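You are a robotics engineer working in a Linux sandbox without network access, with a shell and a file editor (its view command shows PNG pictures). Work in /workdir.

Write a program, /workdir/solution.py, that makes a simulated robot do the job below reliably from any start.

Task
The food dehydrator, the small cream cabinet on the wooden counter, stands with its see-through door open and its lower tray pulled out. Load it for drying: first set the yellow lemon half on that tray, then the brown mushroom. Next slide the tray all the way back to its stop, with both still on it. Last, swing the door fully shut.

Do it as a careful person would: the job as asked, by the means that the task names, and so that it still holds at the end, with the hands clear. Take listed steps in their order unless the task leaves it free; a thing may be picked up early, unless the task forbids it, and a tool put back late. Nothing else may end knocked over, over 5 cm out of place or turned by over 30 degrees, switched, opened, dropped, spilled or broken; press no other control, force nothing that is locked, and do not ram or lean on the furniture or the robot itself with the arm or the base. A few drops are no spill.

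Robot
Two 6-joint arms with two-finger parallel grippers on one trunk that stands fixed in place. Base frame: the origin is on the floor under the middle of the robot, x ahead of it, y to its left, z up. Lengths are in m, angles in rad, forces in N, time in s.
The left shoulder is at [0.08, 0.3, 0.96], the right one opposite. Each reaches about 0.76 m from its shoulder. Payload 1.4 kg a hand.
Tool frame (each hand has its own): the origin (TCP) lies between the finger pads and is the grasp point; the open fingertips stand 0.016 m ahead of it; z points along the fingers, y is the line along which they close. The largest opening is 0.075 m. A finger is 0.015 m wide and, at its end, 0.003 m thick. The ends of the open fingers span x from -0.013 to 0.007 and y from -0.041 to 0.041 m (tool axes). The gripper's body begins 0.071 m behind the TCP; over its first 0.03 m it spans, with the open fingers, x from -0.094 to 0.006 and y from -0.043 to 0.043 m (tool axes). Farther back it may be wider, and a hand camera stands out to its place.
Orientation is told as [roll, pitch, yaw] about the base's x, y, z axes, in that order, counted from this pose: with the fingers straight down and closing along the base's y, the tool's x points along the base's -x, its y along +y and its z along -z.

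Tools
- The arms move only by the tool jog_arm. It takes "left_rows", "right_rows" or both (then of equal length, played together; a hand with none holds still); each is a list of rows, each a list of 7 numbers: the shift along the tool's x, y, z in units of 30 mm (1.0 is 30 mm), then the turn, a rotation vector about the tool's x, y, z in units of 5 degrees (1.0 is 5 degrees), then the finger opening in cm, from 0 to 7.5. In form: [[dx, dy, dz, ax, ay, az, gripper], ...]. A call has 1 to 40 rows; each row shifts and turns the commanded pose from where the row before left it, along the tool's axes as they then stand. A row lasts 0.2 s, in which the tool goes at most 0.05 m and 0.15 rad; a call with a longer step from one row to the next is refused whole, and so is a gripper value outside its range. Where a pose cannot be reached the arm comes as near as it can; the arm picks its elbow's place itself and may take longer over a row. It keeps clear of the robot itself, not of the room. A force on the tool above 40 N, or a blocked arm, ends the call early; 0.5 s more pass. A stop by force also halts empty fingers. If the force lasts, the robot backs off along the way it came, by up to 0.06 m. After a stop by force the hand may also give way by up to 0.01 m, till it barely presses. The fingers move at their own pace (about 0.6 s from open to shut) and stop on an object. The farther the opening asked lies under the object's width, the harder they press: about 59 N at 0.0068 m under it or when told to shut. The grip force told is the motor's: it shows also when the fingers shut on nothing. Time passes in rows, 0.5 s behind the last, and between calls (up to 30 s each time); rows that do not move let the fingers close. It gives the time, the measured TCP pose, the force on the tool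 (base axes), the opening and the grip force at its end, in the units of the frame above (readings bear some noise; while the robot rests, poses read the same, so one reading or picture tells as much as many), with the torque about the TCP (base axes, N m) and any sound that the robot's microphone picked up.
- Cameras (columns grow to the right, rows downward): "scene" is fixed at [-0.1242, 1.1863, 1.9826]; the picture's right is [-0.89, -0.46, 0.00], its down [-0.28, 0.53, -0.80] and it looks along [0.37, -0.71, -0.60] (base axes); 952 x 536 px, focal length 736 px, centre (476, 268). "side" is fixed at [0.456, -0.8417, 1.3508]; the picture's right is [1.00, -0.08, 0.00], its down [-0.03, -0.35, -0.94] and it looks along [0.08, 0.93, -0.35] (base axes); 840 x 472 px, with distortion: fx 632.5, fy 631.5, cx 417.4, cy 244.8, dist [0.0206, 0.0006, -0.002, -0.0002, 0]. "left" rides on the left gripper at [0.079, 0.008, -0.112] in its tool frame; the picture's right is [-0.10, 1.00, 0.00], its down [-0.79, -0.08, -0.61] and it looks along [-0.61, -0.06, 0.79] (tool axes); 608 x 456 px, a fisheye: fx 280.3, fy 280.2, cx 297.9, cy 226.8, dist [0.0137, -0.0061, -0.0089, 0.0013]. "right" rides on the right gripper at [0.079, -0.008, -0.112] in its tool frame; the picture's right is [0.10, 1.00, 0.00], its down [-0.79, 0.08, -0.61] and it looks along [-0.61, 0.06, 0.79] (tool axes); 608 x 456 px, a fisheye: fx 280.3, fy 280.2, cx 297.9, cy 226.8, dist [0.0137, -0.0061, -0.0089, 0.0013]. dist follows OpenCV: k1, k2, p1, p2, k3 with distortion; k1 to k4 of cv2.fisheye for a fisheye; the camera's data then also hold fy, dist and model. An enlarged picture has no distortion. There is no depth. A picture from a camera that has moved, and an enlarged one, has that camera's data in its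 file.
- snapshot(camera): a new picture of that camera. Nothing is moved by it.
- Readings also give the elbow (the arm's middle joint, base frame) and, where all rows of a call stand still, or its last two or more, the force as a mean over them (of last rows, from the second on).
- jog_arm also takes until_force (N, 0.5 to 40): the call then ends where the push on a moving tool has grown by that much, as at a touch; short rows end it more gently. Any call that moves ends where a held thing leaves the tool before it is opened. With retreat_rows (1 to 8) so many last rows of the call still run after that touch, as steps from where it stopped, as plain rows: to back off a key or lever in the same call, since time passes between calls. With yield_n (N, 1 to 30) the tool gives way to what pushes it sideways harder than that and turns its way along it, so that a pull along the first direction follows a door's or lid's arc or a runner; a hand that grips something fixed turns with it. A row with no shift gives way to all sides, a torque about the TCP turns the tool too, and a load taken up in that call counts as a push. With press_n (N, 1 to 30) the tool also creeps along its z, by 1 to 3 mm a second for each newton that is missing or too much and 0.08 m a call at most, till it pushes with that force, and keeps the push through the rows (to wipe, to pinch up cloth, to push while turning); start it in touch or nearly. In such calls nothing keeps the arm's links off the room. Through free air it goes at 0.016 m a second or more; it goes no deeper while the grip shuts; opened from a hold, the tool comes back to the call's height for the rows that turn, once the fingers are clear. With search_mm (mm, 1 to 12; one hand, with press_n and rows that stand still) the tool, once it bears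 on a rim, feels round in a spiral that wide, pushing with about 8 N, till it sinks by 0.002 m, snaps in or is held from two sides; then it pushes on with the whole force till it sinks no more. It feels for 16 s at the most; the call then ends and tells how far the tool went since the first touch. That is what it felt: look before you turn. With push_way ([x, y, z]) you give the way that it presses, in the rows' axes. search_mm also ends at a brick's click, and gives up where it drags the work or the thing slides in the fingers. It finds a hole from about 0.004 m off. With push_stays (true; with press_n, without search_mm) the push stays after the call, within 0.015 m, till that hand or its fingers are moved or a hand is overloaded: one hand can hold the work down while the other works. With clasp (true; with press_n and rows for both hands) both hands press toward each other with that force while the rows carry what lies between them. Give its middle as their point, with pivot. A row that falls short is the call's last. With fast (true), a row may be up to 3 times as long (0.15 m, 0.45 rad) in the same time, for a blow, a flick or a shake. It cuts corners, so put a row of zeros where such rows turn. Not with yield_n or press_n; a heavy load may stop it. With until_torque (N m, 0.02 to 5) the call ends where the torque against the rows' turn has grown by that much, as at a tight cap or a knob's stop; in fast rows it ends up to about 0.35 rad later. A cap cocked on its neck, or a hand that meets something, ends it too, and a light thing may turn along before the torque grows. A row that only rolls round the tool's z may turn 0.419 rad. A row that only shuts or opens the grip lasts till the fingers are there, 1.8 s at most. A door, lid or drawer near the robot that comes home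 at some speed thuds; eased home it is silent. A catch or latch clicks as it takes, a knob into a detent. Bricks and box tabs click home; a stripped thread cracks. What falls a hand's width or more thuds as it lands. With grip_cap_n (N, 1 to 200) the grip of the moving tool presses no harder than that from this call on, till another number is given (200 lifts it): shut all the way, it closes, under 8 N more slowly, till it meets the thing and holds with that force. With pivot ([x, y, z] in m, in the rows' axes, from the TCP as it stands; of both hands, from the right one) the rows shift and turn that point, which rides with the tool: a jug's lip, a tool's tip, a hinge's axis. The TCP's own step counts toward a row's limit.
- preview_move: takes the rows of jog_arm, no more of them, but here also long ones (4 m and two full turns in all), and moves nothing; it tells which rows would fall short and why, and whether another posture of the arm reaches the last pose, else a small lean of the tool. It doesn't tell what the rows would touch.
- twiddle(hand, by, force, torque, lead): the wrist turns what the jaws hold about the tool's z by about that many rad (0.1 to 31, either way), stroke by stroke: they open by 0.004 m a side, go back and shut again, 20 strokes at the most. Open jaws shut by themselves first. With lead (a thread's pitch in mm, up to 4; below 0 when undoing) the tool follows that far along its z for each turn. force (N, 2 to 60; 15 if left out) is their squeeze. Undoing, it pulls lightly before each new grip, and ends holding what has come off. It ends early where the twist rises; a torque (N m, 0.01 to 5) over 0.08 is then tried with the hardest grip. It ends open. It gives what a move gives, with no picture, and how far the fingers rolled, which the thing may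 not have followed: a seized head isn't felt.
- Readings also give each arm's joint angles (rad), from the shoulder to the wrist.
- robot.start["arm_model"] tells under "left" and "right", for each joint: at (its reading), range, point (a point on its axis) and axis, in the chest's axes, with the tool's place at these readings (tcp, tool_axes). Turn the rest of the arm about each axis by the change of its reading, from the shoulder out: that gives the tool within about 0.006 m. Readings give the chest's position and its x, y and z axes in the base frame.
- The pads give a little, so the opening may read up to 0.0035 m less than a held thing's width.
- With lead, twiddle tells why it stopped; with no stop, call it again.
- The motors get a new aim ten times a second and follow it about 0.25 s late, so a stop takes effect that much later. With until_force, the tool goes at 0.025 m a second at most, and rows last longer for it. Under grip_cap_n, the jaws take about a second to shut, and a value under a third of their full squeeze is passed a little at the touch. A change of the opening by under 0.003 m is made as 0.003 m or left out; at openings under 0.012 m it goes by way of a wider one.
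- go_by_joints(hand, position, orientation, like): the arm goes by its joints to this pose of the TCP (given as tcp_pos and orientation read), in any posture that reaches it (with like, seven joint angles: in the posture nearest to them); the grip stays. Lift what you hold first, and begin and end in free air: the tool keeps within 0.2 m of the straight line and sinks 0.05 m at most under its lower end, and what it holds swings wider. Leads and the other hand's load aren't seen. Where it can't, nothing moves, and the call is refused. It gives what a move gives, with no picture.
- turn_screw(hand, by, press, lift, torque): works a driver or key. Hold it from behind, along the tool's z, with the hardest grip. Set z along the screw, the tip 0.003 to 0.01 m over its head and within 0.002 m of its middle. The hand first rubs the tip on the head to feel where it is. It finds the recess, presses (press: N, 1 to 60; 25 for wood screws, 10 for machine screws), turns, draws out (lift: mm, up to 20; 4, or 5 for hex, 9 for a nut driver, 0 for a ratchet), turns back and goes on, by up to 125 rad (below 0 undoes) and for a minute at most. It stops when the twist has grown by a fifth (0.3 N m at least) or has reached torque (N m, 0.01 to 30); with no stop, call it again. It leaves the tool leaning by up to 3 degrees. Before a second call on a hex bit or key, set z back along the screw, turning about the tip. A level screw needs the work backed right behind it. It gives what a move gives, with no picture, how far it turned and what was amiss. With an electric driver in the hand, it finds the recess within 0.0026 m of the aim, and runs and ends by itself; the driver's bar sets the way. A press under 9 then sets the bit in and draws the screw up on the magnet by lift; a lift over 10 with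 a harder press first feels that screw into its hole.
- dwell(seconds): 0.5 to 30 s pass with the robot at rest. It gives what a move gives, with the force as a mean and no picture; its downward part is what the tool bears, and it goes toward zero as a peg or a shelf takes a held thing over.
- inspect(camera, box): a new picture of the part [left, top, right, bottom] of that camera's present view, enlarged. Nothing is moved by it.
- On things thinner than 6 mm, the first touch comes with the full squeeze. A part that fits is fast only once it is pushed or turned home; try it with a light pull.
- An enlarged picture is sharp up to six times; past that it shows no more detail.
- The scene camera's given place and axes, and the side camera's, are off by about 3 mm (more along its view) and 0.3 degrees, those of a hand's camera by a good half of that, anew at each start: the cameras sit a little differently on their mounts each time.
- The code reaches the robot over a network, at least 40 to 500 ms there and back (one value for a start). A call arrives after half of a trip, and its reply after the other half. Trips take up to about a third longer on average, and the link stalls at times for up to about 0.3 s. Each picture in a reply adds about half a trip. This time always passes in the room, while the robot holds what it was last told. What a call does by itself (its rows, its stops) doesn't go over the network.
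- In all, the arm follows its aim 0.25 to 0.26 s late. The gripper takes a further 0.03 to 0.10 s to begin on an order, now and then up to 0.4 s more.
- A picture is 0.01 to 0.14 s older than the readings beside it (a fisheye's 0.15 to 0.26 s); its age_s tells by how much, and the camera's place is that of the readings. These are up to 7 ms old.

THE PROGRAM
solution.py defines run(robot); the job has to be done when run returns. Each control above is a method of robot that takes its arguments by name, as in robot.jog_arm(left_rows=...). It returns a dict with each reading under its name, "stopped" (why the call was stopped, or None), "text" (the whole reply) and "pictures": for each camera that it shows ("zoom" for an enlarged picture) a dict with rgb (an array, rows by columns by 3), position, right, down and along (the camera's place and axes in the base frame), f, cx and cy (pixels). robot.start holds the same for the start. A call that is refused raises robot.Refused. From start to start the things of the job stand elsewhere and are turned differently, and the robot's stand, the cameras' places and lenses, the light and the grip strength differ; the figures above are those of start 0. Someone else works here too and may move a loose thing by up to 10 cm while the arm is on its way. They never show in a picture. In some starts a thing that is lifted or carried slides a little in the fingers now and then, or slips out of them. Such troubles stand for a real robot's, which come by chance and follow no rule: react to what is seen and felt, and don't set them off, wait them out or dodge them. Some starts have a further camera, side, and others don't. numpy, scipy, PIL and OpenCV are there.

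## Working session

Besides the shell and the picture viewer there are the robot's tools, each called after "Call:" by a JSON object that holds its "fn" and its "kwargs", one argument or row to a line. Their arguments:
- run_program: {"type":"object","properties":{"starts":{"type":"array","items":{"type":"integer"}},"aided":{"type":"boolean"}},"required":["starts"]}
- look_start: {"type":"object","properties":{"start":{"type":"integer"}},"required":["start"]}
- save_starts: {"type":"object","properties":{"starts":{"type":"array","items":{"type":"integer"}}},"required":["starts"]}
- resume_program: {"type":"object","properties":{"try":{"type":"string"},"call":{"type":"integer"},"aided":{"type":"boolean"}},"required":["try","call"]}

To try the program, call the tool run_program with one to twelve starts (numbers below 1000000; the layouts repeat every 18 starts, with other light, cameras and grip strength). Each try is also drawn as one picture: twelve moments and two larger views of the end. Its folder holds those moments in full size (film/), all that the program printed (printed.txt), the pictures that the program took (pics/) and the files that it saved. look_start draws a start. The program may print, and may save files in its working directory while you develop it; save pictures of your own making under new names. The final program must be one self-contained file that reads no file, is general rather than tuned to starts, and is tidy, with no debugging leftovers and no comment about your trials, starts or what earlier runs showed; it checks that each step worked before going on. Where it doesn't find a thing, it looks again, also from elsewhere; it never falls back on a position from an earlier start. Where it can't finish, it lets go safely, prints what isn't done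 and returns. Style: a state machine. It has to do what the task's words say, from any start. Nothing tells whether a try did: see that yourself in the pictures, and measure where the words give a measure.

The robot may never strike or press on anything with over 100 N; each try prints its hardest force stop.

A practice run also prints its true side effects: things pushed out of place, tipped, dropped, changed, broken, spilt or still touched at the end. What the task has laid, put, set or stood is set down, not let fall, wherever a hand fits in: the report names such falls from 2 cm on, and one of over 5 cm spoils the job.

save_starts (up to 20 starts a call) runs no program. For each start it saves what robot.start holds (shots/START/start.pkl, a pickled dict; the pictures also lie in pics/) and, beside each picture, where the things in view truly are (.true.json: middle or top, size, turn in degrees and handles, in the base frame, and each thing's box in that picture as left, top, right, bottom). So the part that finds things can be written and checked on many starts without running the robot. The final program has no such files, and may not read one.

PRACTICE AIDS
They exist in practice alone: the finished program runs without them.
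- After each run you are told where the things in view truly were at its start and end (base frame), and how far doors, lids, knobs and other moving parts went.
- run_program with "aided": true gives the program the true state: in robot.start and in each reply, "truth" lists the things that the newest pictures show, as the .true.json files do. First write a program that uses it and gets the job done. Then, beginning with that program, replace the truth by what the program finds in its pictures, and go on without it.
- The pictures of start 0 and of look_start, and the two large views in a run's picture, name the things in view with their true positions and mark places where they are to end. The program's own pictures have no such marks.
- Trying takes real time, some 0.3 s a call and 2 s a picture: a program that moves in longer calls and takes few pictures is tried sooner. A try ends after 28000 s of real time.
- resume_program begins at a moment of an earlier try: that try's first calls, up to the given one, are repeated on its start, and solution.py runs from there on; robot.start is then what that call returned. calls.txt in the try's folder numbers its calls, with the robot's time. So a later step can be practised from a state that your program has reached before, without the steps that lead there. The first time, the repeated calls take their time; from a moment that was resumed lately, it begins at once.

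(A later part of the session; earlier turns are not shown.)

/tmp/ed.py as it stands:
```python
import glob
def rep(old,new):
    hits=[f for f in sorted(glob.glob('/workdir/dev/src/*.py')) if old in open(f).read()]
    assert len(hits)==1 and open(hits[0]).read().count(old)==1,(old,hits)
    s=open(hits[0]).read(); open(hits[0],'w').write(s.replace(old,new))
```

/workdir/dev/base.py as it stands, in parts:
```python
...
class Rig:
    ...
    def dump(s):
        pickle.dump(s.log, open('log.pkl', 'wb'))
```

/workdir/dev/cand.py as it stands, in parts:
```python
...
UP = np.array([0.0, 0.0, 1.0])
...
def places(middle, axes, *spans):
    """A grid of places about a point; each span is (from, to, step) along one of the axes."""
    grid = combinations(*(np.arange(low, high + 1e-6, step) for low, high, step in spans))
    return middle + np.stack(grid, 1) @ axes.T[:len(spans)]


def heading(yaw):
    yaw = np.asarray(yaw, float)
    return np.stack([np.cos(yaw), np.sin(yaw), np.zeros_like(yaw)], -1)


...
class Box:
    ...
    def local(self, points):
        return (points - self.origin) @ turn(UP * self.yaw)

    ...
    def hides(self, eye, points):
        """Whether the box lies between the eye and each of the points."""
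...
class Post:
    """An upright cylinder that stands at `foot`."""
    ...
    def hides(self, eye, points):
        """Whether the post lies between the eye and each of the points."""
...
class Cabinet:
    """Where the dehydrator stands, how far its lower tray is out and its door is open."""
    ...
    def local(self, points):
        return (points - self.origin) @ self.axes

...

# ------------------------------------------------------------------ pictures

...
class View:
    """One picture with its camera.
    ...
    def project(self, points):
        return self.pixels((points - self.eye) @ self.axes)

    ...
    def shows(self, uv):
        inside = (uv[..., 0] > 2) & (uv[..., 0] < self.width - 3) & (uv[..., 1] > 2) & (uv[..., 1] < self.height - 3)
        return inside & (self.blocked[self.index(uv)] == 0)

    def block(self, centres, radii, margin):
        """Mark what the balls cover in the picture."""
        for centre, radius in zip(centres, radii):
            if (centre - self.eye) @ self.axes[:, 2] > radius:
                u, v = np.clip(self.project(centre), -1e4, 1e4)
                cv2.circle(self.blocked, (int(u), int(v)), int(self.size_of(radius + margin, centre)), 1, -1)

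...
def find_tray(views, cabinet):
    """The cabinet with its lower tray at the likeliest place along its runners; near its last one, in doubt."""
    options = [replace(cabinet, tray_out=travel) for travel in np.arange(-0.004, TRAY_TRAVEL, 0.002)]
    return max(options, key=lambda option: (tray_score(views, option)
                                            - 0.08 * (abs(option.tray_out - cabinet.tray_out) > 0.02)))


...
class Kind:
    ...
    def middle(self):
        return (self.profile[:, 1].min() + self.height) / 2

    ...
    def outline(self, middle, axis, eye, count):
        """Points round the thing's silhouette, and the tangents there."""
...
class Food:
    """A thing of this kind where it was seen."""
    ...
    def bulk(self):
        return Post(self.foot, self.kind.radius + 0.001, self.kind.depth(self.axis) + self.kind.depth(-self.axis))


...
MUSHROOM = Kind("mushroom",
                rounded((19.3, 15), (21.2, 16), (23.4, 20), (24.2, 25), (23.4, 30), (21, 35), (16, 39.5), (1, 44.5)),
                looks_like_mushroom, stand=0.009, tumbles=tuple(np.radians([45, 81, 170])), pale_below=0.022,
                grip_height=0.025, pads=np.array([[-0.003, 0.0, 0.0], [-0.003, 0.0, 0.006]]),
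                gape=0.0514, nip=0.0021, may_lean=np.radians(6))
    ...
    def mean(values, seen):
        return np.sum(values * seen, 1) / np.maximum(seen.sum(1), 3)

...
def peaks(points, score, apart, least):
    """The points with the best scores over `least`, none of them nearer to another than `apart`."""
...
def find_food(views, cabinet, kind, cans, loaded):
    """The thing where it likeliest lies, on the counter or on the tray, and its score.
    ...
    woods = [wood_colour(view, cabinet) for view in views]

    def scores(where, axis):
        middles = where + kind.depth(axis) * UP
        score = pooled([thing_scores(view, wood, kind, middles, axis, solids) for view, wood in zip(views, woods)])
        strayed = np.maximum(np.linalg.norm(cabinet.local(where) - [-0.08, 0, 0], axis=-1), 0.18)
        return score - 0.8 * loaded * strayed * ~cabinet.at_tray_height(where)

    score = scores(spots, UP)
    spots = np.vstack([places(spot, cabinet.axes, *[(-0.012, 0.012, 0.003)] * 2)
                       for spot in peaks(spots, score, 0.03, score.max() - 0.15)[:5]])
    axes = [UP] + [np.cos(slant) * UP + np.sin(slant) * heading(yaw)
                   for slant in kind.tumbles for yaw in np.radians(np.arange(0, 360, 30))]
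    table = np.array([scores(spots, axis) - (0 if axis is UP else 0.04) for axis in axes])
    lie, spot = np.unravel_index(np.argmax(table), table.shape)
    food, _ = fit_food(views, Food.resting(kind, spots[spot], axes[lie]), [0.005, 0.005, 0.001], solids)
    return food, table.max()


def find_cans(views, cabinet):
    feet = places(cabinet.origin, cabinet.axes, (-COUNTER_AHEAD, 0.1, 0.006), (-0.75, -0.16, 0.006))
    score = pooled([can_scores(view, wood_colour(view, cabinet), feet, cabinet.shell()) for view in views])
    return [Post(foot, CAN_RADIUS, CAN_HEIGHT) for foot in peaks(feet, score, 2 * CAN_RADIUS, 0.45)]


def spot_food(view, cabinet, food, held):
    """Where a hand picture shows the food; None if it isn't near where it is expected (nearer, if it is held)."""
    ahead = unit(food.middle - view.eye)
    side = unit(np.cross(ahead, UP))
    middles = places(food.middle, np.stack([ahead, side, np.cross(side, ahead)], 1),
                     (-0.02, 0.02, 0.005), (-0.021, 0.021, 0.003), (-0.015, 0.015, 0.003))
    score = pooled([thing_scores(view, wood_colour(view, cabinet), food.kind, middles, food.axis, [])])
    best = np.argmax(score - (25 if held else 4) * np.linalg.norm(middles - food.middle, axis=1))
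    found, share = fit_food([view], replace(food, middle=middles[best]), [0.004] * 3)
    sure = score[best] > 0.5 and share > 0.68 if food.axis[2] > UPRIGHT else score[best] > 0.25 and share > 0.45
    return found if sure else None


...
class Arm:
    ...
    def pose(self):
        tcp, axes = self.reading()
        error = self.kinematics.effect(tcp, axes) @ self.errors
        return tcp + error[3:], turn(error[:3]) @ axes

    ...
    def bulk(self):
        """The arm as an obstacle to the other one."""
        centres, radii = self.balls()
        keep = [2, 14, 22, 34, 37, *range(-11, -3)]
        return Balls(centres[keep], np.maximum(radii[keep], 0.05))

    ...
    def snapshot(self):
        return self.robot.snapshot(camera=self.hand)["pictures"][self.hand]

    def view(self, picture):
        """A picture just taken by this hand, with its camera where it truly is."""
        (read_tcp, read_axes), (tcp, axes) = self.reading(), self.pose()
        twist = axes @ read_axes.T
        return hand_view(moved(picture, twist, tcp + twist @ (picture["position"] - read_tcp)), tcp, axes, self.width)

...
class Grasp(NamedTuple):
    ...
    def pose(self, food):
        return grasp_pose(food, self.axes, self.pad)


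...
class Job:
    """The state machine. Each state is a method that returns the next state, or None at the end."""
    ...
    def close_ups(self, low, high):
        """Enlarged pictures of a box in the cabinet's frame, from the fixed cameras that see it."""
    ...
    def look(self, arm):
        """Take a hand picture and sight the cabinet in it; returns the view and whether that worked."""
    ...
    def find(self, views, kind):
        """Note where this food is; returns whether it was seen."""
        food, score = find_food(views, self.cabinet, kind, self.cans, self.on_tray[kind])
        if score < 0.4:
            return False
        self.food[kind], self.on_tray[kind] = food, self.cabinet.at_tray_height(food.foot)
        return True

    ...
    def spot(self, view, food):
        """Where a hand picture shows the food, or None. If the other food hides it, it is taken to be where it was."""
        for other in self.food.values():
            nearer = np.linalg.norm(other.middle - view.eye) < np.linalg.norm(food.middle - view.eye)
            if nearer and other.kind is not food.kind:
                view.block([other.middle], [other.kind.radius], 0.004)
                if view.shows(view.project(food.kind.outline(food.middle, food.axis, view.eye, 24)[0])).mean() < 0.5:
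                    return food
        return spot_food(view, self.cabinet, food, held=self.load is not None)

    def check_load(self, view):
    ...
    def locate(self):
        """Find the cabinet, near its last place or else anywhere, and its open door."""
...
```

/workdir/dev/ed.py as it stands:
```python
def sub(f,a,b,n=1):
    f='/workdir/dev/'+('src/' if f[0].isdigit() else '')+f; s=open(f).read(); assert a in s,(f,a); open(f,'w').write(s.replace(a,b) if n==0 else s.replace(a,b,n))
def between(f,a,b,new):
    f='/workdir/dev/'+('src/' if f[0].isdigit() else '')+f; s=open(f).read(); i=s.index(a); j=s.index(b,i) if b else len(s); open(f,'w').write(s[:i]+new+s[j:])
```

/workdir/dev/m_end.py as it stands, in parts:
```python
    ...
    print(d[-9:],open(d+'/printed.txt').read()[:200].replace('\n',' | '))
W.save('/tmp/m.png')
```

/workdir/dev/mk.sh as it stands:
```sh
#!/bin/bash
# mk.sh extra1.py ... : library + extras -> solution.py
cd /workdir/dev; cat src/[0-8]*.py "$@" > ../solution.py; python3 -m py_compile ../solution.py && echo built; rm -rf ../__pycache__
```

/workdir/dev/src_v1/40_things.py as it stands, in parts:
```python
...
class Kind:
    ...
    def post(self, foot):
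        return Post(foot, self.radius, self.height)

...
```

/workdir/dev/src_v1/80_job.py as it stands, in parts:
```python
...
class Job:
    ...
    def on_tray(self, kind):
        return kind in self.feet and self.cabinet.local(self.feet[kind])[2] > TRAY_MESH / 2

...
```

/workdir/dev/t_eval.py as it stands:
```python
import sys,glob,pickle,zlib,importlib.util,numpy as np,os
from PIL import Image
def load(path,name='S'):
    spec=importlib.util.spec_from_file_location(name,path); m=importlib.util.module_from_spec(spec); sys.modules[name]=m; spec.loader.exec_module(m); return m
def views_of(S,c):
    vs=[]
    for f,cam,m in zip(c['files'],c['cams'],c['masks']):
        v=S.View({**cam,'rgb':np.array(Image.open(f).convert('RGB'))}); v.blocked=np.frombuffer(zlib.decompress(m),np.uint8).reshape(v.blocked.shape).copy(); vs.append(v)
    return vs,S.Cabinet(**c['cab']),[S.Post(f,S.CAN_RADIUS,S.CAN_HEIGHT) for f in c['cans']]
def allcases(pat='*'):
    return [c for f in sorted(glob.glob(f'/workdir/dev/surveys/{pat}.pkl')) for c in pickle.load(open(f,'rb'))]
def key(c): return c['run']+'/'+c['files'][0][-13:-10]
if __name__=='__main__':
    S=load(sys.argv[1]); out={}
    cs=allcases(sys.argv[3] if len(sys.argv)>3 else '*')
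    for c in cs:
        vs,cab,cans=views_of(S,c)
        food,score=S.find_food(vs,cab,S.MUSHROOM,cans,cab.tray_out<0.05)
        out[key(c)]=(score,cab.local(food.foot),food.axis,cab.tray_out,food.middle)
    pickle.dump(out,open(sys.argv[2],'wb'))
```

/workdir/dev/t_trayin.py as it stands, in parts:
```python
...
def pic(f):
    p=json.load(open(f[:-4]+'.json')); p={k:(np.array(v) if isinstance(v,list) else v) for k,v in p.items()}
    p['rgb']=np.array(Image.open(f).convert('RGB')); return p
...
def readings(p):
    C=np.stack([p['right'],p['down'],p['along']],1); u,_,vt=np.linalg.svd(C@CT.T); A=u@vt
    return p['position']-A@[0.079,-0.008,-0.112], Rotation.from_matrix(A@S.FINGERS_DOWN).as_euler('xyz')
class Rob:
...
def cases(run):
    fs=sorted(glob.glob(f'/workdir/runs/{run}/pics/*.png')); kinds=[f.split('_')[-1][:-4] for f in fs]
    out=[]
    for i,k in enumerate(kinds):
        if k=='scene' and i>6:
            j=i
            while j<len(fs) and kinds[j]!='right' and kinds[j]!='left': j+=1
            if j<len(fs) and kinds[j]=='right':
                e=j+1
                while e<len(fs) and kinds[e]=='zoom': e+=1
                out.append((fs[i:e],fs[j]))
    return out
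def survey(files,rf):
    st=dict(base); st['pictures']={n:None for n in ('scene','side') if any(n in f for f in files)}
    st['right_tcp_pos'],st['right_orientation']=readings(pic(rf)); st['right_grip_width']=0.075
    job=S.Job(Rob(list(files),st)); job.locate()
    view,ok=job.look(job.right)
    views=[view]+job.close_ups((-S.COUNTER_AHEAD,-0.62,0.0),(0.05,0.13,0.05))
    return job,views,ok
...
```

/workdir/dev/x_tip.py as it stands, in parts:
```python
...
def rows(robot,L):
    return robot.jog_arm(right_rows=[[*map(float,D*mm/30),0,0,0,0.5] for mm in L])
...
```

```bash
cat /tmp/bash_jobs.1000/d955417ac703/stdout | tail -3; cat /tmp/bash_jobs.1000/d955417ac703/stderr | tail; cd /workdir/dev; cat > t_cmp.py <<'E'
import pickle,numpy as np,sys
a=pickle.load(open(sys.argv[1],'rb')); b=pickle.load(open(sys.argv[2],'rb'))
def f(r): return f"{r[0]:.2f} ({r[1][0]*1000:4.0f},{r[1][1]*1000:4.0f},{r[1][2]*1000:3.0f}) s{np.degrees(np.arccos(r[2][2])):3.0f}"
n=0
for k in b:
    x,y=a[k],b[k]
    if (max(x[0],y[0])>0.4 and (np.linalg.norm(x[1]-y[1])>0.008 or (x[2][2]>0.9)!=(y[2][2]>0.9))) or (x[0]>0.4)!=(y[0]>0.4):
        print(k[:3]+k[9:],f'{x[3]*1000:3.0f}',f(x),'|',f(y)); n+=1
print(n,len(b),sum(r[0]<0.4 for r in a.values()),sum(r[0]<0.4 for r in b.values()))
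E
python3 t_cmp.py /tmp/e10.pkl /tmp/e11.pkl
```

```text
cd /workdir/dev; cat src/[0-8]*.py "$@" > ../solution.py; python3 -m py_compile ../solution.py && echo built; rm -rf ../__pycache__
real	16m42.678s
real	18m50.268s
0635033/114   0 0.38 ( 179, -57, 42) s170 | 0.43 ( 119, -61, 42) s 45
0635033/132   0 0.37 ( 142, -47, 43) s  0 | 0.44 ( 138, -51, 43) s 45
0635034/146  -2 0.28 ( 158, -47, 43) s170 | 0.42 (  75, -62, 42) s 81
0635034/171  -4 0.27 ( 148, -49, 43) s170 | 0.43 (  66, -66, 42) s 81
0675037/130   0 0.22 ( 137,-168,  0) s  0 | 0.41 (  88,-105, 43) s 81
0705044/153   0 0.42 ( 163,-100, 43) s170 | 0.47 (  95,-105, 42) s 45
0705046/133   0 0.58 ( 122,  67, 42) s170 | 0.57 ( 116,  61, 43) s 45
0705052/198   0 0.13 (  97, -53, 42) s  0 | 0.45 (  85, -56, 43) s 81
0745060/098 166 0.45 ( -35,-641, -0) s 81 | 0.49 (  26,-688,  0) s  0
0745060/107 166 0.50 ( -80,-643,  0) s  0 | 0.34 (-126,-571, -0) s  0
0745060/116 166 0.43 ( -63,-613,  1) s170 | 0.49 (-122,-585,  0) s  0
0745060/125 166 0.44 ( -29,-636,  0) s 81 | 0.40 (  46,-673,  0) s170
0745060/166  -2 0.32 (  42,  -4, 43) s170 | 0.53 (  44,  -1, 44) s170
0785067/087 160 0.53 ( -65, -66, 43) s  0 | 0.56 ( -63, -64, 42) s 81
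0795075/306   0 0.88 (  57, -80, 44) s 81 | 0.88 (  48, -79, 44) s 81
0795076/129   0 0.43 ( 154, -94, 43) s170 | 0.52 (  97, -96, 42) s 45
0815081/117   0 0.27 ( 176, -39, 43) s170 | 0.43 (  92, -65, 42) s 81
0815081/144   0 0.26 ( 184, -56, 43) s170 | 0.44 (  89, -66, 43) s 81
0815085/130   0 0.08 (-142, 123, -0) s  0 | 0.41 ( 153, -44, 43) s 81
0815087/083 152 0.44 (-159,-695,  0) s 45 | 0.51 ( -51,-157,  0) s 81
0815087/092 152 0.32 ( -52,-159,  1) s 81 | 0.52 ( -51,-157,  1) s 81
0815087/110 152 0.32 ( -52,-160,  1) s 81 | 0.48 ( -52,-159,  1) s 81
0815087/119 152 0.32 ( -48,-157, -0) s 81 | 0.51 ( -51,-157,  0) s 81
0815087/128 152 0.40 ( 139,-159, -1) s  0 | 0.39 (-119,-340, -0) s  0
0815087/137 152 0.34 ( -52,-160,  1) s 81 | 0.48 ( -52,-159,  1) s 81
0815087/146 152 0.34 ( -48,-157, -0) s 81 | 0.52 ( -51,-157,  0) s 81
0815087/163 152 0.32 ( -87, -27, -0) s 81 | 0.48 ( -52,-159,  1) s 81
0815087/171 152 0.32 ( -47,-157, -0) s 81 | 0.52 ( -51,-157,  0) s 81
0815087/187 152 0.32 ( -52,-159,  1) s 81 | 0.49 ( -52,-159,  1) s 81
0815087/195 152 0.32 ( -48,-157, -1) s 81 | 0.52 ( -51,-157,  0) s 81
0815087/203 152 0.41 ( 142,-162, -0) s 45 | 0.38 (  76,-150,  0) s 45
0815087/212 152 0.37 ( -98,  29,  0) s 45 | 0.49 ( -52,-159,  1) s 81
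0815087/220 152 0.33 ( -48,-157, -0) s 81 | 0.52 ( -51,-157,  0) s 81
33 442 64 46
```

```bash
cd /workdir/dev; cat > t_show.py <<'E'
from t_eval import *
import cv2
S=load(sys.argv[1]); res=[pickle.load(open(f,'rb')) for f in sys.argv[2].split(',')]
want=sys.argv[3:]; rows=[]
cs={key(c)[:3]+key(c)[9:]:c for c in allcases()}
for w in want:
    c=cs[w]; vs,cab,cans=views_of(S,c); row=[]
    for v in vs:
        im=v.picture['rgb'].copy(); 
        for r,col in zip(res,[(255,0,0),(0,255,0)]):
            s,_,ax,_,mid=r[key(c)]
            for u in v.project(S.MUSHROOM.outline(mid,ax,v.eye,24)[0]): cv2.circle(im,(int(u[0]),int(u[1])),1 if v.model=='fisheye' else 2,col,-1)
        if v.model=='fisheye': im=im[90:330,130:490][::-1,::-1]
        row.append(cv2.resize(np.ascontiguousarray(im),(540,330),interpolation=cv2.INTER_AREA))
    while len(row)<3: row.append(np.zeros((330,540,3),np.uint8))
    row=np.hstack(row); cv2.putText(row,w,(5,20),0,0.6,(0,0,255),2); rows.append(row)
Image.fromarray(np.vstack(rows)).save('/tmp/m.png')
E
python3 t_show.py cand.py /tmp/e10.pkl,/tmp/e11.pkl 0745060/098 0745060/116 0785067/087 0675037/130 0815085/130
```

```text
(no output)
```

View /tmp/m.png

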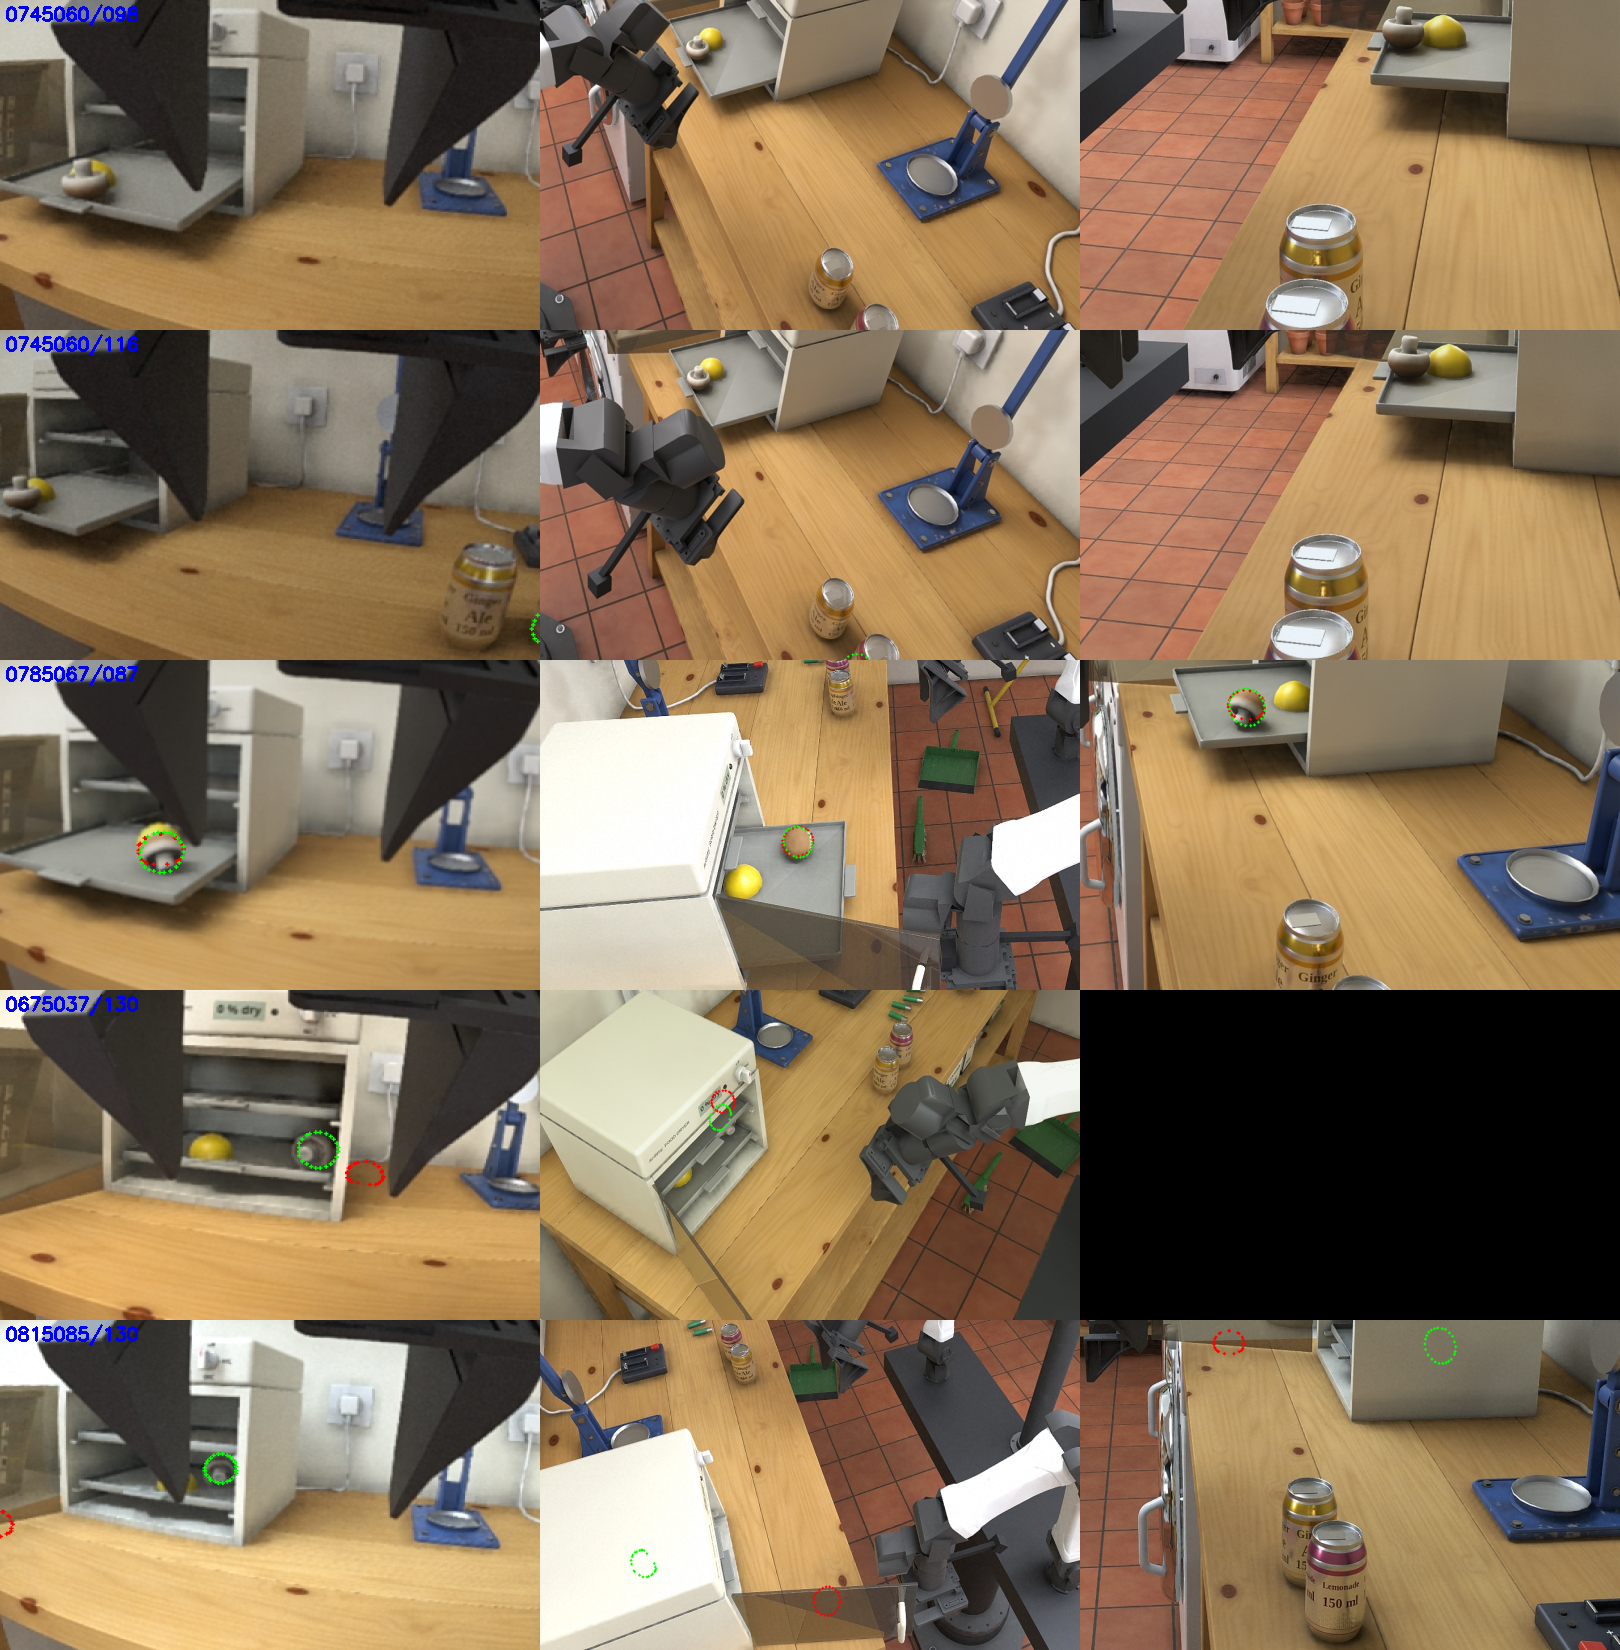

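```bash
cd /workdir/dev; python3 - <<'E'
import sys; sys.path.insert(0,'/tmp')
from ed import rep
rep('''    score = scores(spots, UP)
    spots = np.vstack([places(spot, cabinet.axes, *[(-0.012, 0.012, 0.003)] * 2)
                       for spot in peaks(spots, score, 0.03, score.max() - 0.15)[:5]])
    axes = [UP] + [np.cos(slant) * UP + np.sin(slant) * heading(yaw)
                   for slant in kind.tumbles for yaw in np.radians(np.arange(0, 360, 30))]
''','''    axes = [UP] + [np.cos(slant) * UP + np.sin(slant) * heading(yaw)
                   for slant in kind.tumbles for yaw in np.radians(np.arange(0, 360, 30))]
    score = scores(spots, UP)
    if score.max() < 0.5:
        score = np.max([score] + [scores(spots, axis) for axis in axes[3::5]], 0)
    spots = np.vstack([places(spot, cabinet.axes, *[(-0.012, 0.012, 0.003)] * 2)
                       for spot in peaks(spots, score, 0.03, score.max() - 0.15)[:5]])
''')
rep('''def spot_food(view, cabinet, food, held):''','''def spot_food(view, cabinet, food, held, solids):''')
rep('''food.kind, middles, food.axis, [])])''','''food.kind, middles, food.axis, solids)])''')
rep('''replace(food, middle=middles[best]), [0.004] * 3)''','''replace(food, middle=middles[best]), [0.004] * 3, solids)''')
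rep('''        """Where a hand picture shows the food, or None. If the other food hides it, it is taken to be where it was."""
        for other in self.food.values():
            nearer = np.linalg.norm(other.middle - view.eye) < np.linalg.norm(food.middle - view.eye)
            if nearer and other.kind is not food.kind:
                view.block([other.middle], [other.kind.radius], 0.004)
                if view.shows(view.project(food.kind.outline(food.middle, food.axis, view.eye, 24)[0])).mean() < 0.5:
                    return food
        return spot_food(view, self.cabinet, food, held=self.load is not None)
''','''        """Where a hand picture shows the food, or None. If another thing hides it, it is taken to be where it was."""
        others = self.cans + [other.bulk() for other in self.food.values() if other.kind is not food.kind]
        others = [replace(post, radius=post.radius + 0.005, height=post.height + 0.003) for post in others]
        outline = food.kind.outline(food.middle, food.axis, view.eye, 24)[0]
        hidden = np.any([post.hides(view.eye, outline) for post in others], 0)
        if hidden.any() and np.mean(view.shows(view.project(outline)) & ~hidden) < 0.5:
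            return food
        return spot_food(view, self.cabinet, food, self.load is not None, others)
''')
E
cat src/[0-8]*.py > cand.py
cat > t_spot.py <<'E'
# replays the looking of a run up to the mushroom's grasp and compares spot() of two versions
from t_trayin import *
from t_eval import load
N=load('/workdir/dev/cand.py','N')
def conv(job):
    j=N.Job.__new__(N.Job); j.cabinet=N.Cabinet(**vars(job.cabinet)); j.cans=[N.Post(c.foot,c.radius,c.height) for c in job.cans]
    j.food={getattr(N,'LEMON' if k is S.LEMON else 'MUSHROOM'):N.Food(getattr(N,'LEMON' if k is S.LEMON else 'MUSHROOM'),f.middle,f.axis) for k,f in job.food.items()}; j.load=None
    return j
def play(run,upto=90):
    fs=sorted(glob.glob(f'/workdir/runs/{run}/pics/*.png')); fs=[f for f in fs if '/000_' not in f]
    kinds=[f.split('_')[-1][:-4] for f in fs]
    st=dict(base); st['pictures']={n:None for n in ('scene','side') if n in kinds}
    n=len(st['pictures']); rob=Rob(fs[:2*n],st); job=S.Job(rob); job.locate(); i=2*n; since=0
    while i<len(fs) and int(fs[i][-13:-10] if kinds[i]=='right' else 0)<upto:
        if kinds[i]!='right': i+=1; continue
        r=job.right.readings; r['right_tcp_pos'],r['right_orientation']=readings(pic(fs[i]))
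        if kinds[i+1]=='zoom':
            r['right_grip_width']=0.075; rob.files=fs[i:i+1+n]; view,ok=job.look(job.right)
            views=[view]+job.close_ups((-S.COUNTER_AHEAD,-0.62,0.0),(0.05,0.13,0.05))
            job.cabinet=S.find_tray(views,job.cabinet); job.cans=S.find_cans(views,job.cabinet)
            for k in S.FOOD: job.find(views,k)
            kind=next((k for k in S.FOOD if not job.on_tray[k]),None); since=0
            if kind is None: break
            old=new=job.food[kind]; print(run,fs[i][-13:-10],'survey',kind.name,old.middle.round(4))
        else:
            since+=1; r['right_grip_width']=kind.release; rob.files=[fs[i]]
            near=np.linalg.norm(job.right.pose()[0]-job.food[kind].middle)
            v=job.look(job.right)[0] if since==1 else job.right.view(job.right.snapshot())
            if since<=2 or (near<0.03 and run=='081_start5087' and kind is S.MUSHROOM):
                j=conv(job); nv=N.View(v.picture); nv.blocked=v.blocked.copy(); nk=getattr(N,'LEMON' if kind is S.LEMON else 'MUSHROOM')
                nf=N.Food(nk,new.middle,new.axis); b=j.spot(nv,nf); a=job.spot(v,old)
                d=lambda x:None if x is None else ((x.middle-job.food[kind].middle)*1000).round(1)
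                print('    ',fs[i][-13:-10],'old',d(a),'new',d(b),'(kept)' if b is nf else '')
                old=a or old; new=b or new
        i+=1
for run in sys.argv[1:]: play(run,105 if run=='081_start5087' else 70)
E
export OMP_NUM_THREADS=1 OPENBLAS_NUM_THREADS=1
python3 t_spot.py 081_start5087 078_start5069 > /tmp/a.txt 2>&1 & python3 t_spot.py 070_start5051 063_start5033 050_start5015 > /tmp/b.txt 2>&1; wait; cat /tmp/a.txt /tmp/b.txt
```

```text
081_start5087 007 survey lemon half [ 0.4963 -0.076   0.9151]
     014 old [-2.2 -0.8  0.9] new [-2.2 -0.8  0.9] 
     020 old [ 3.1 -1.6 -2.4] new [ 3.1 -1.6 -2.4] 
081_start5087 038 survey mushroom [ 0.5828 -0.1723  0.9305]
     045 old [-0.7 -3.4  1.5] new [ 0.4 -1.  -0.1] 
     051 old None new [-2.  -3.5  2. ] 
081_start5087 055 survey mushroom [ 0.5828 -0.1722  0.9307]
     062 old [-0.1 -3.3  0.8] new [ 0.3 -2.6  0.4] 
     068 old [-6.7 10.3  0.5] new [ 0.3 -2.6  0.4] (kept)
     073 old [-1.7  7.9  0.6] new [-2.4  2.3 -0.7] 
     079 old [ 2.4  9.9 -2.4] new [-0.3  3.4 -1.1] 
081_start5087 083 survey mushroom [ 0.5109 -0.7118  0.9275]
     089 old None new None 
081_start5087 092 survey mushroom [ 0.5109 -0.7118  0.9275]
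081_start5087 101 survey mushroom [ 0.5109 -0.7118  0.9275]
078_start5069 007 survey lemon half [ 0.4926 -0.0733  0.9147]
     013 old None new None 
078_start5069 017 survey lemon half [ 0.5137 -0.136   0.9148]
     023 old None new None 
078_start5069 026 survey lemon half [ 0.5137 -0.1359  0.9148]
     034 old [-2.  -3.1  0.5] new [-2.  -3.1  0.5] 
     040 old [ 0.4 -7.  -1.7] new [ 0.4 -7.  -1.7] 
078_start5069 053 survey lemon half [ 0.5015 -0.1686  0.9149]
     061 old [-1.4 -3.7 -0.8] new [-1.4 -3.7 -0.8] 
     067 old [-2.  -5.  -1.9] new [-2.  -5.  -1.9] 
070_start5051 007 survey lemon half [ 0.4975 -0.0796  0.914 ]
     014 old None new None 
070_start5051 017 survey lemon half [ 0.4891 -0.1423  0.9142]
     023 old [-1.3 -3.2  1. ] new [-1.3 -3.2  1. ] 
     030 old [ 1.1 -1.4 -1.6] new [ 1.1 -1.4 -1.6] 
070_start5051 048 survey mushroom [ 0.5851 -0.1757  0.9305]
     055 old [-1.4 -1.7 -0.4] new [-0.9 -0.9 -0.8] 
070_start5051 058 survey mushroom [ 0.5851 -0.1757  0.9305]
     064 old [-1.4  0.4 -0.8] new [-1.5  0.  -0.5] 
063_start5033 007 survey lemon half [ 0.4986 -0.0753  0.9151]
     014 old [ 1.4 -5.4 -1.9] new [ 1.4 -5.4 -1.9] 
     020 old [ 3.6 -8.8 -2.3] new [ 3.6 -8.8 -2.3] 
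063_start5033 044 survey mushroom [ 0.5865 -0.1728  0.9305]
     052 old [-2.1 -4.4  1.6] new [0. 0. 0.] (kept)
     058 old None new [0. 0. 0.] (kept)
050_start5015 007 survey lemon half [ 0.4958 -0.08    0.9151]
     014 old None new None 
050_start5015 017 survey lemon half [0.5102 0.018  0.9159]
     024 old [-4.   0.2 -1. ] new [-4.   0.2 -1. ] 
     030 old [-3.1 -3.4 -1.2] new [-3.1 -3.4 -1.2] 
050_start5015 061 survey mushroom [ 0.584  -0.1776  0.9309]
     067 old [-2.4 -5.9  2.1] new [-0.3 -1.3 -0.7] 
```

```bash
cd /workdir/dev; ./mk.sh; cat > t_eval2.py <<'E'
from t_eval import *
S=load(sys.argv[1]); prev=pickle.load(open(sys.argv[2],'rb')); part=int(sys.argv[4]); out={}
cs=[c for c in allcases() if prev[key(c)][0]<0.56 or np.linalg.norm(prev[key(c)][1][:2])>0.5][part::2]
for c in cs:
    vs,cab,cans=views_of(S,c)
    food,score=S.find_food(vs,cab,S.MUSHROOM,cans,cab.tray_out<0.05)
    out[key(c)]=(score,cab.local(food.foot),food.axis,cab.tray_out,food.middle)
pickle.dump(out,open(sys.argv[3],'wb'))
E
export OMP_NUM_THREADS=1 OPENBLAS_NUM_THREADS=1
timeout 570 python3 t_eval2.py cand.py /tmp/e11.pkl /tmp/p0.pkl 0 & timeout 570 python3 t_eval2.py cand.py /tmp/e11.pkl /tmp/p1.pkl 1; wait
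python3 -c "
import pickle
d={**pickle.load(open('/tmp/p0.pkl','rb')),**pickle.load(open('/tmp/p1.pkl','rb'))}; pickle.dump(dict(sorted(d.items())),open('/tmp/e12.pkl','wb'))"; python3 t_cmp.py /tmp/e11.pkl /tmp/e12.pkl
```

```text
built
0635034/146  -2 0.42 (  75, -62, 42) s 81 | 0.45 (  64, -65, 43) s 81
0635034/163  -4 0.35 (  80, -40, 43) s 45 | 0.41 (  60, -61, 43) s 81
0635034/171  -4 0.43 (  66, -66, 42) s 81 | 0.39 (  63, -67, 43) s 81
0675037/110   0 0.23 ( 219,-102, 44) s 81 | 0.43 (  77, -97, 42) s 81
0675037/130   0 0.41 (  88,-105, 43) s 81 | 0.47 (  72,-100, 43) s 81
0705045/110   0 0.47 ( 110, -64, 43) s170 | 0.50 ( 102, -66, 43) s170
0705047/113   0 0.11 (-129, 109,  0) s  0 | 0.48 ( 114, 109, 42) s 81
0705052/174   0 0.36 (  93, -52, 43) s 81 | 0.40 (  85, -56, 43) s 81
0745060/098 166 0.49 (  26,-688,  0) s  0 | 0.58 (-121,  -1, 44) s170
0745060/107 166 0.34 (-126,-571, -0) s  0 | 0.55 (-122,  -1, 43) s170
0745060/116 166 0.49 (-122,-585,  0) s  0 | 0.56 (-122,  -1, 43) s170
0745060/125 166 0.40 (  46,-673,  0) s170 | 0.54 (-122,  -2, 44) s170
0785063/105   0 0.19 (  39,  69, 43) s 81 | 0.41 (  96, -72, 43) s 81
0785063/123   0 0.22 (  77,  44, 43) s 45 | 0.53 ( 141, -50, 42) s 81
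0785063/132   0 0.23 (  75,  39, 43) s 81 | 0.41 ( 102, -70, 42) s 81
0815081/117   0 0.43 (  92, -65, 42) s 81 | 0.43 (  80, -67, 42) s 81
0815081/144   0 0.44 (  89, -66, 43) s 81 | 0.44 (  80, -67, 43) s 81
0815085/130   0 0.41 ( 153, -44, 43) s 81 | 0.37 ( 151, -47, 44) s 81
0815087/101 152 0.37 (-120,-340, -0) s  0 | 0.53 ( -52,-159,  0) s 81
0815087/128 152 0.39 (-119,-340, -0) s  0 | 0.54 ( -52,-160,  0) s 81
0815087/155 152 0.35 ( 162,-736,  0) s  0 | 0.52 ( -52,-160,  0) s 81
0815087/179 152 0.36 (-119,-340, -0) s  0 | 0.52 ( -52,-160,  0) s 81
0815087/203 152 0.38 (  76,-150,  0) s 45 | 0.53 ( -52,-160,  0) s 81
23 91 46 35
```

Call:
{"fn": "resume_program", "kwargs": {
  "try": "081_start5087",
  "call": 66
}}

```text
start 5087: the program crashed; ended at 136 s after 0 calls; force stops 0; side effects: none; picture: runs/082_start5087/film.png
truly, at the start (base frame, m): lemon half middle [0.5, -0.08, 0.915], turned 65.0 degrees; lower dehydrator tray mesh top [0.64, -0.02, 0.943], turned -90.0 degrees; mushroom middle [0.587, -0.176, 0.922], turned 76.0 degrees; lower dehydrator tray middle [0.637, -0.02, 0.943], slid to 0.16 (shut 0.0, open 0.17); dehydrator door middle [0.526, 0.161, 1.0], turned to 108.0 degrees (shut 0.0, open 110.0); tumble dryer start button middle [0.451, 0.365, 0.76], slid to -0.0 (shut 0.0, open 0.002); empty ginger ale can middle [0.55, -0.279, 0.944], turned -90.0 degrees; empty lemonade can middle [0.56, -0.364, 0.944], turned -90.0 degrees; tumble dryer power button middle [0.451, 0.47, 0.76], slid to -0.0 (shut 0.0, open 0.002); rechargeable battery middle [0.63, -0.494, 0.907], turned -90.0 degrees; rechargeable battery middle [0.642, -0.534, 0.907], turned -81.0 degrees; tumble dryer program dial middle [0.443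, 0.625, 0.776], turned to 0.0 degrees (shut 0.0, open 315.0); rechargeable battery middle [0.63, -0.574, 0.907], turned -72.0 degrees; rechargeable battery middle [0.642, -0.614, 0.907], turned -63.0 degrees; dehydrator dial middle [0.659, -0.11, 1.13], turned to 0.0 degrees (shut 0.0, open 180.0); empty tonic can middle [0.54, -0.694, 0.944], turned 0.0 degrees
truly, at the end (base frame, m): lemon half middle [0.616, 0.028, 0.959], turned 77.0 degrees; lower dehydrator tray mesh top [0.649, -0.02, 0.943], turned -90.0 degrees; mushroom middle [0.611, -0.177, 0.923], turned 67.0 degrees; lower dehydrator tray middle [0.646, -0.02, 0.943], slid to 0.1509 (shut 0.0, open 0.17); dehydrator door middle [0.526, 0.161, 1.0], turned to 108.0 degrees (shut 0.0, open 110.0); tumble dryer start button middle [0.451, 0.365, 0.76], slid to -0.0 (shut 0.0, open 0.002); tumble dryer power button middle [0.451, 0.47, 0.76], slid to -0.0 (shut 0.0, open 0.002); empty ginger ale can middle [0.55, -0.279, 0.944], turned -90.0 degrees; empty lemonade can middle [0.56, -0.364, 0.944], turned -90.0 degrees; tumble dryer program dial middle [0.443, 0.625, 0.776], turned to 0.0 degrees (shut 0.0, open 315.0); dehydrator dial middle [0.659, -0.11, 1.13], turned to 0.0 degrees (shut 0.0, open 180.0); rechargeable battery middle [0.63, -0.494, 0.907], turned -90.0 degrees; rechargeable battery middle [0.642, -0.534, 0.907], turned -81.0 degrees; rechargeable battery middle [0.63, -0.574, 0.907], turned -72.0 degrees
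truly, parts that move: lower dehydrator tray slides from 0 (shut) to 170 (open) mm: 160 at the start, 148.8 to 160 on the way, 150.9 at the end; dehydrator door turns from 0 (shut) to 110 (open) degrees: 108 at the start, 108 to 108 on the way, 108 at the end; tumble dryer start button slides from 0 (shut) to 2 (open) mm: -0 at the start, -0 to -0 on the way, -0 at the end; tumble dryer power button slides from 0 (shut) to 2 (open) mm: -0 at the start, -0 to -0 on the way, -0 at the end; tumble dryer program dial turns from 0 (shut) to 315 (open) degrees: 0 at the start, 0 to 0 on the way, 0 at the end; dehydrator dial turns from 0 (shut) to 180 (open) degrees: 0 at the start, 0 to 0 on the way, 0 at the end; upper dehydrator tray slides from 0 (shut) to 170 (open) mm: 0 at the start, 0 to 0 on the way, 0 at the end
Traceback (most recent call last):
  File "solution.py", line 1769, in run
    Job(robot).run()
    ~~~~~~~~~~~~~~^^
  File "solution.py", line 1452, in run
    state = state()
  File "solution.py", line 1549, in locate
    guess = search_cabinet(views, self.robot.start["chest position"], like)
  File "solution.py", line 518, in search_cabinet
    options.append((score.max(), replace(guess, origin=origin + offsets[np.argmax(score), 0])))
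                    ^^^^^^^^^
AttributeError: 'int' object has no attribute 'max'
```

Call:
{"fn": "resume_program", "kwargs": {
  "try": "081_start5087",
  "call": 77
}}

```text
start 5087: the program ran to its end; ended at 469 s after 121 calls; force stops 0; side effects: none; picture: runs/083_start5087/film.png
truly, at the start (base frame, m): lemon half middle [0.5, -0.08, 0.915], turned 65.0 degrees; lower dehydrator tray mesh top [0.64, -0.02, 0.943], turned -90.0 degrees; mushroom middle [0.587, -0.176, 0.922], turned 76.0 degrees; lower dehydrator tray middle [0.637, -0.02, 0.943], slid to 0.16 (shut 0.0, open 0.17); dehydrator door middle [0.526, 0.161, 1.0], turned to 108.0 degrees (shut 0.0, open 110.0); tumble dryer start button middle [0.451, 0.365, 0.76], slid to -0.0 (shut 0.0, open 0.002); empty ginger ale can middle [0.55, -0.279, 0.944], turned -90.0 degrees; empty lemonade can middle [0.56, -0.364, 0.944], turned -90.0 degrees; tumble dryer power button middle [0.451, 0.47, 0.76], slid to -0.0 (shut 0.0, open 0.002); rechargeable battery middle [0.63, -0.494, 0.907], turned -90.0 degrees; rechargeable battery middle [0.642, -0.534, 0.907], turned -81.0 degrees; tumble dryer program dial middle [0.443, 0.625, 0.776], turned to 0.0 degrees (shut 0.0, open 315.0); rechargeable battery middle [0.63, -0.574, 0.907], turned -72.0 degrees; rechargeable battery middle [0.642, -0.614, 0.907], turned -63.0 degrees; dehydrator dial middle [0.659, -0.11, 1.13], turned to 0.0 degrees (shut 0.0, open 180.0); empty tonic can middle [0.54, -0.694, 0.944], turned 0.0 degrees
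truly, at the end (base frame, m): lemon half middle [0.767, 0.028, 0.959], turned 77.0 degrees; mushroom middle [0.759, -0.063, 0.967], turned 54.0 degrees; lower dehydrator tray middle [0.797, -0.02, 0.943], slid to 0.0 (shut 0.0, open 0.17); dehydrator door middle [0.665, -0.025, 1.0], turned to 0.0 degrees (shut 0.0, open 110.0); empty ginger ale can middle [0.55, -0.279, 0.944], turned -90.0 degrees; empty lemonade can middle [0.56, -0.364, 0.944], turned -90.0 degrees; dehydrator dial middle [0.659, -0.11, 1.13], turned to 0.0 degrees (shut 0.0, open 180.0); tumble dryer start button middle [0.451, 0.365, 0.76], slid to -0.0 (shut 0.0, open 0.002); rechargeable battery middle [0.63, -0.494, 0.907], turned -90.0 degrees; rechargeable battery middle [0.642, -0.534, 0.907], turned -81.0 degrees; rechargeable battery middle [0.63, -0.574, 0.907], turned -72.0 degrees; tumble dryer power button middle [0.451, 0.47, 0.76], slid to -0.0 (shut 0.0, open 0.002)
truly, parts that move: lower dehydrator tray slides from 0 (shut) to 170 (open) mm: 160 at the start, -0 to 160 on the way, 0 at the end; dehydrator door turns from 0 (shut) to 110 (open) degrees: 108 at the start, 0 to 108 on the way, 0 at the end; tumble dryer start button slides from 0 (shut) to 2 (open) mm: -0 at the start, -0 to -0 on the way, -0 at the end; tumble dryer power button slides from 0 (shut) to 2 (open) mm: -0 at the start, -0 to -0 on the way, -0 at the end; tumble dryer program dial turns from 0 (shut) to 315 (open) degrees: 0 at the start, 0 to 0 on the way, 0 at the end; dehydrator dial turns from 0 (shut) to 180 (open) degrees: 0 at the start, 0 to 0 on the way, 0 at the end; lantern crank turns from 0 (shut) to 360 (open) degrees: -0 at the start, -0 to -0 on the way, -0 at the end; charger switch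 turns from -7 (shut) to 7 (open) degrees: -7 at the start, -7 to -7 on the way, -7 at the end
```

```bash
cd /workdir/dev; python3 t_show.py cand.py /tmp/e11.pkl,/tmp/e12.pkl 0705047/113 0785063/105 0785063/123 0705052/174
```

```text
(no output)
```

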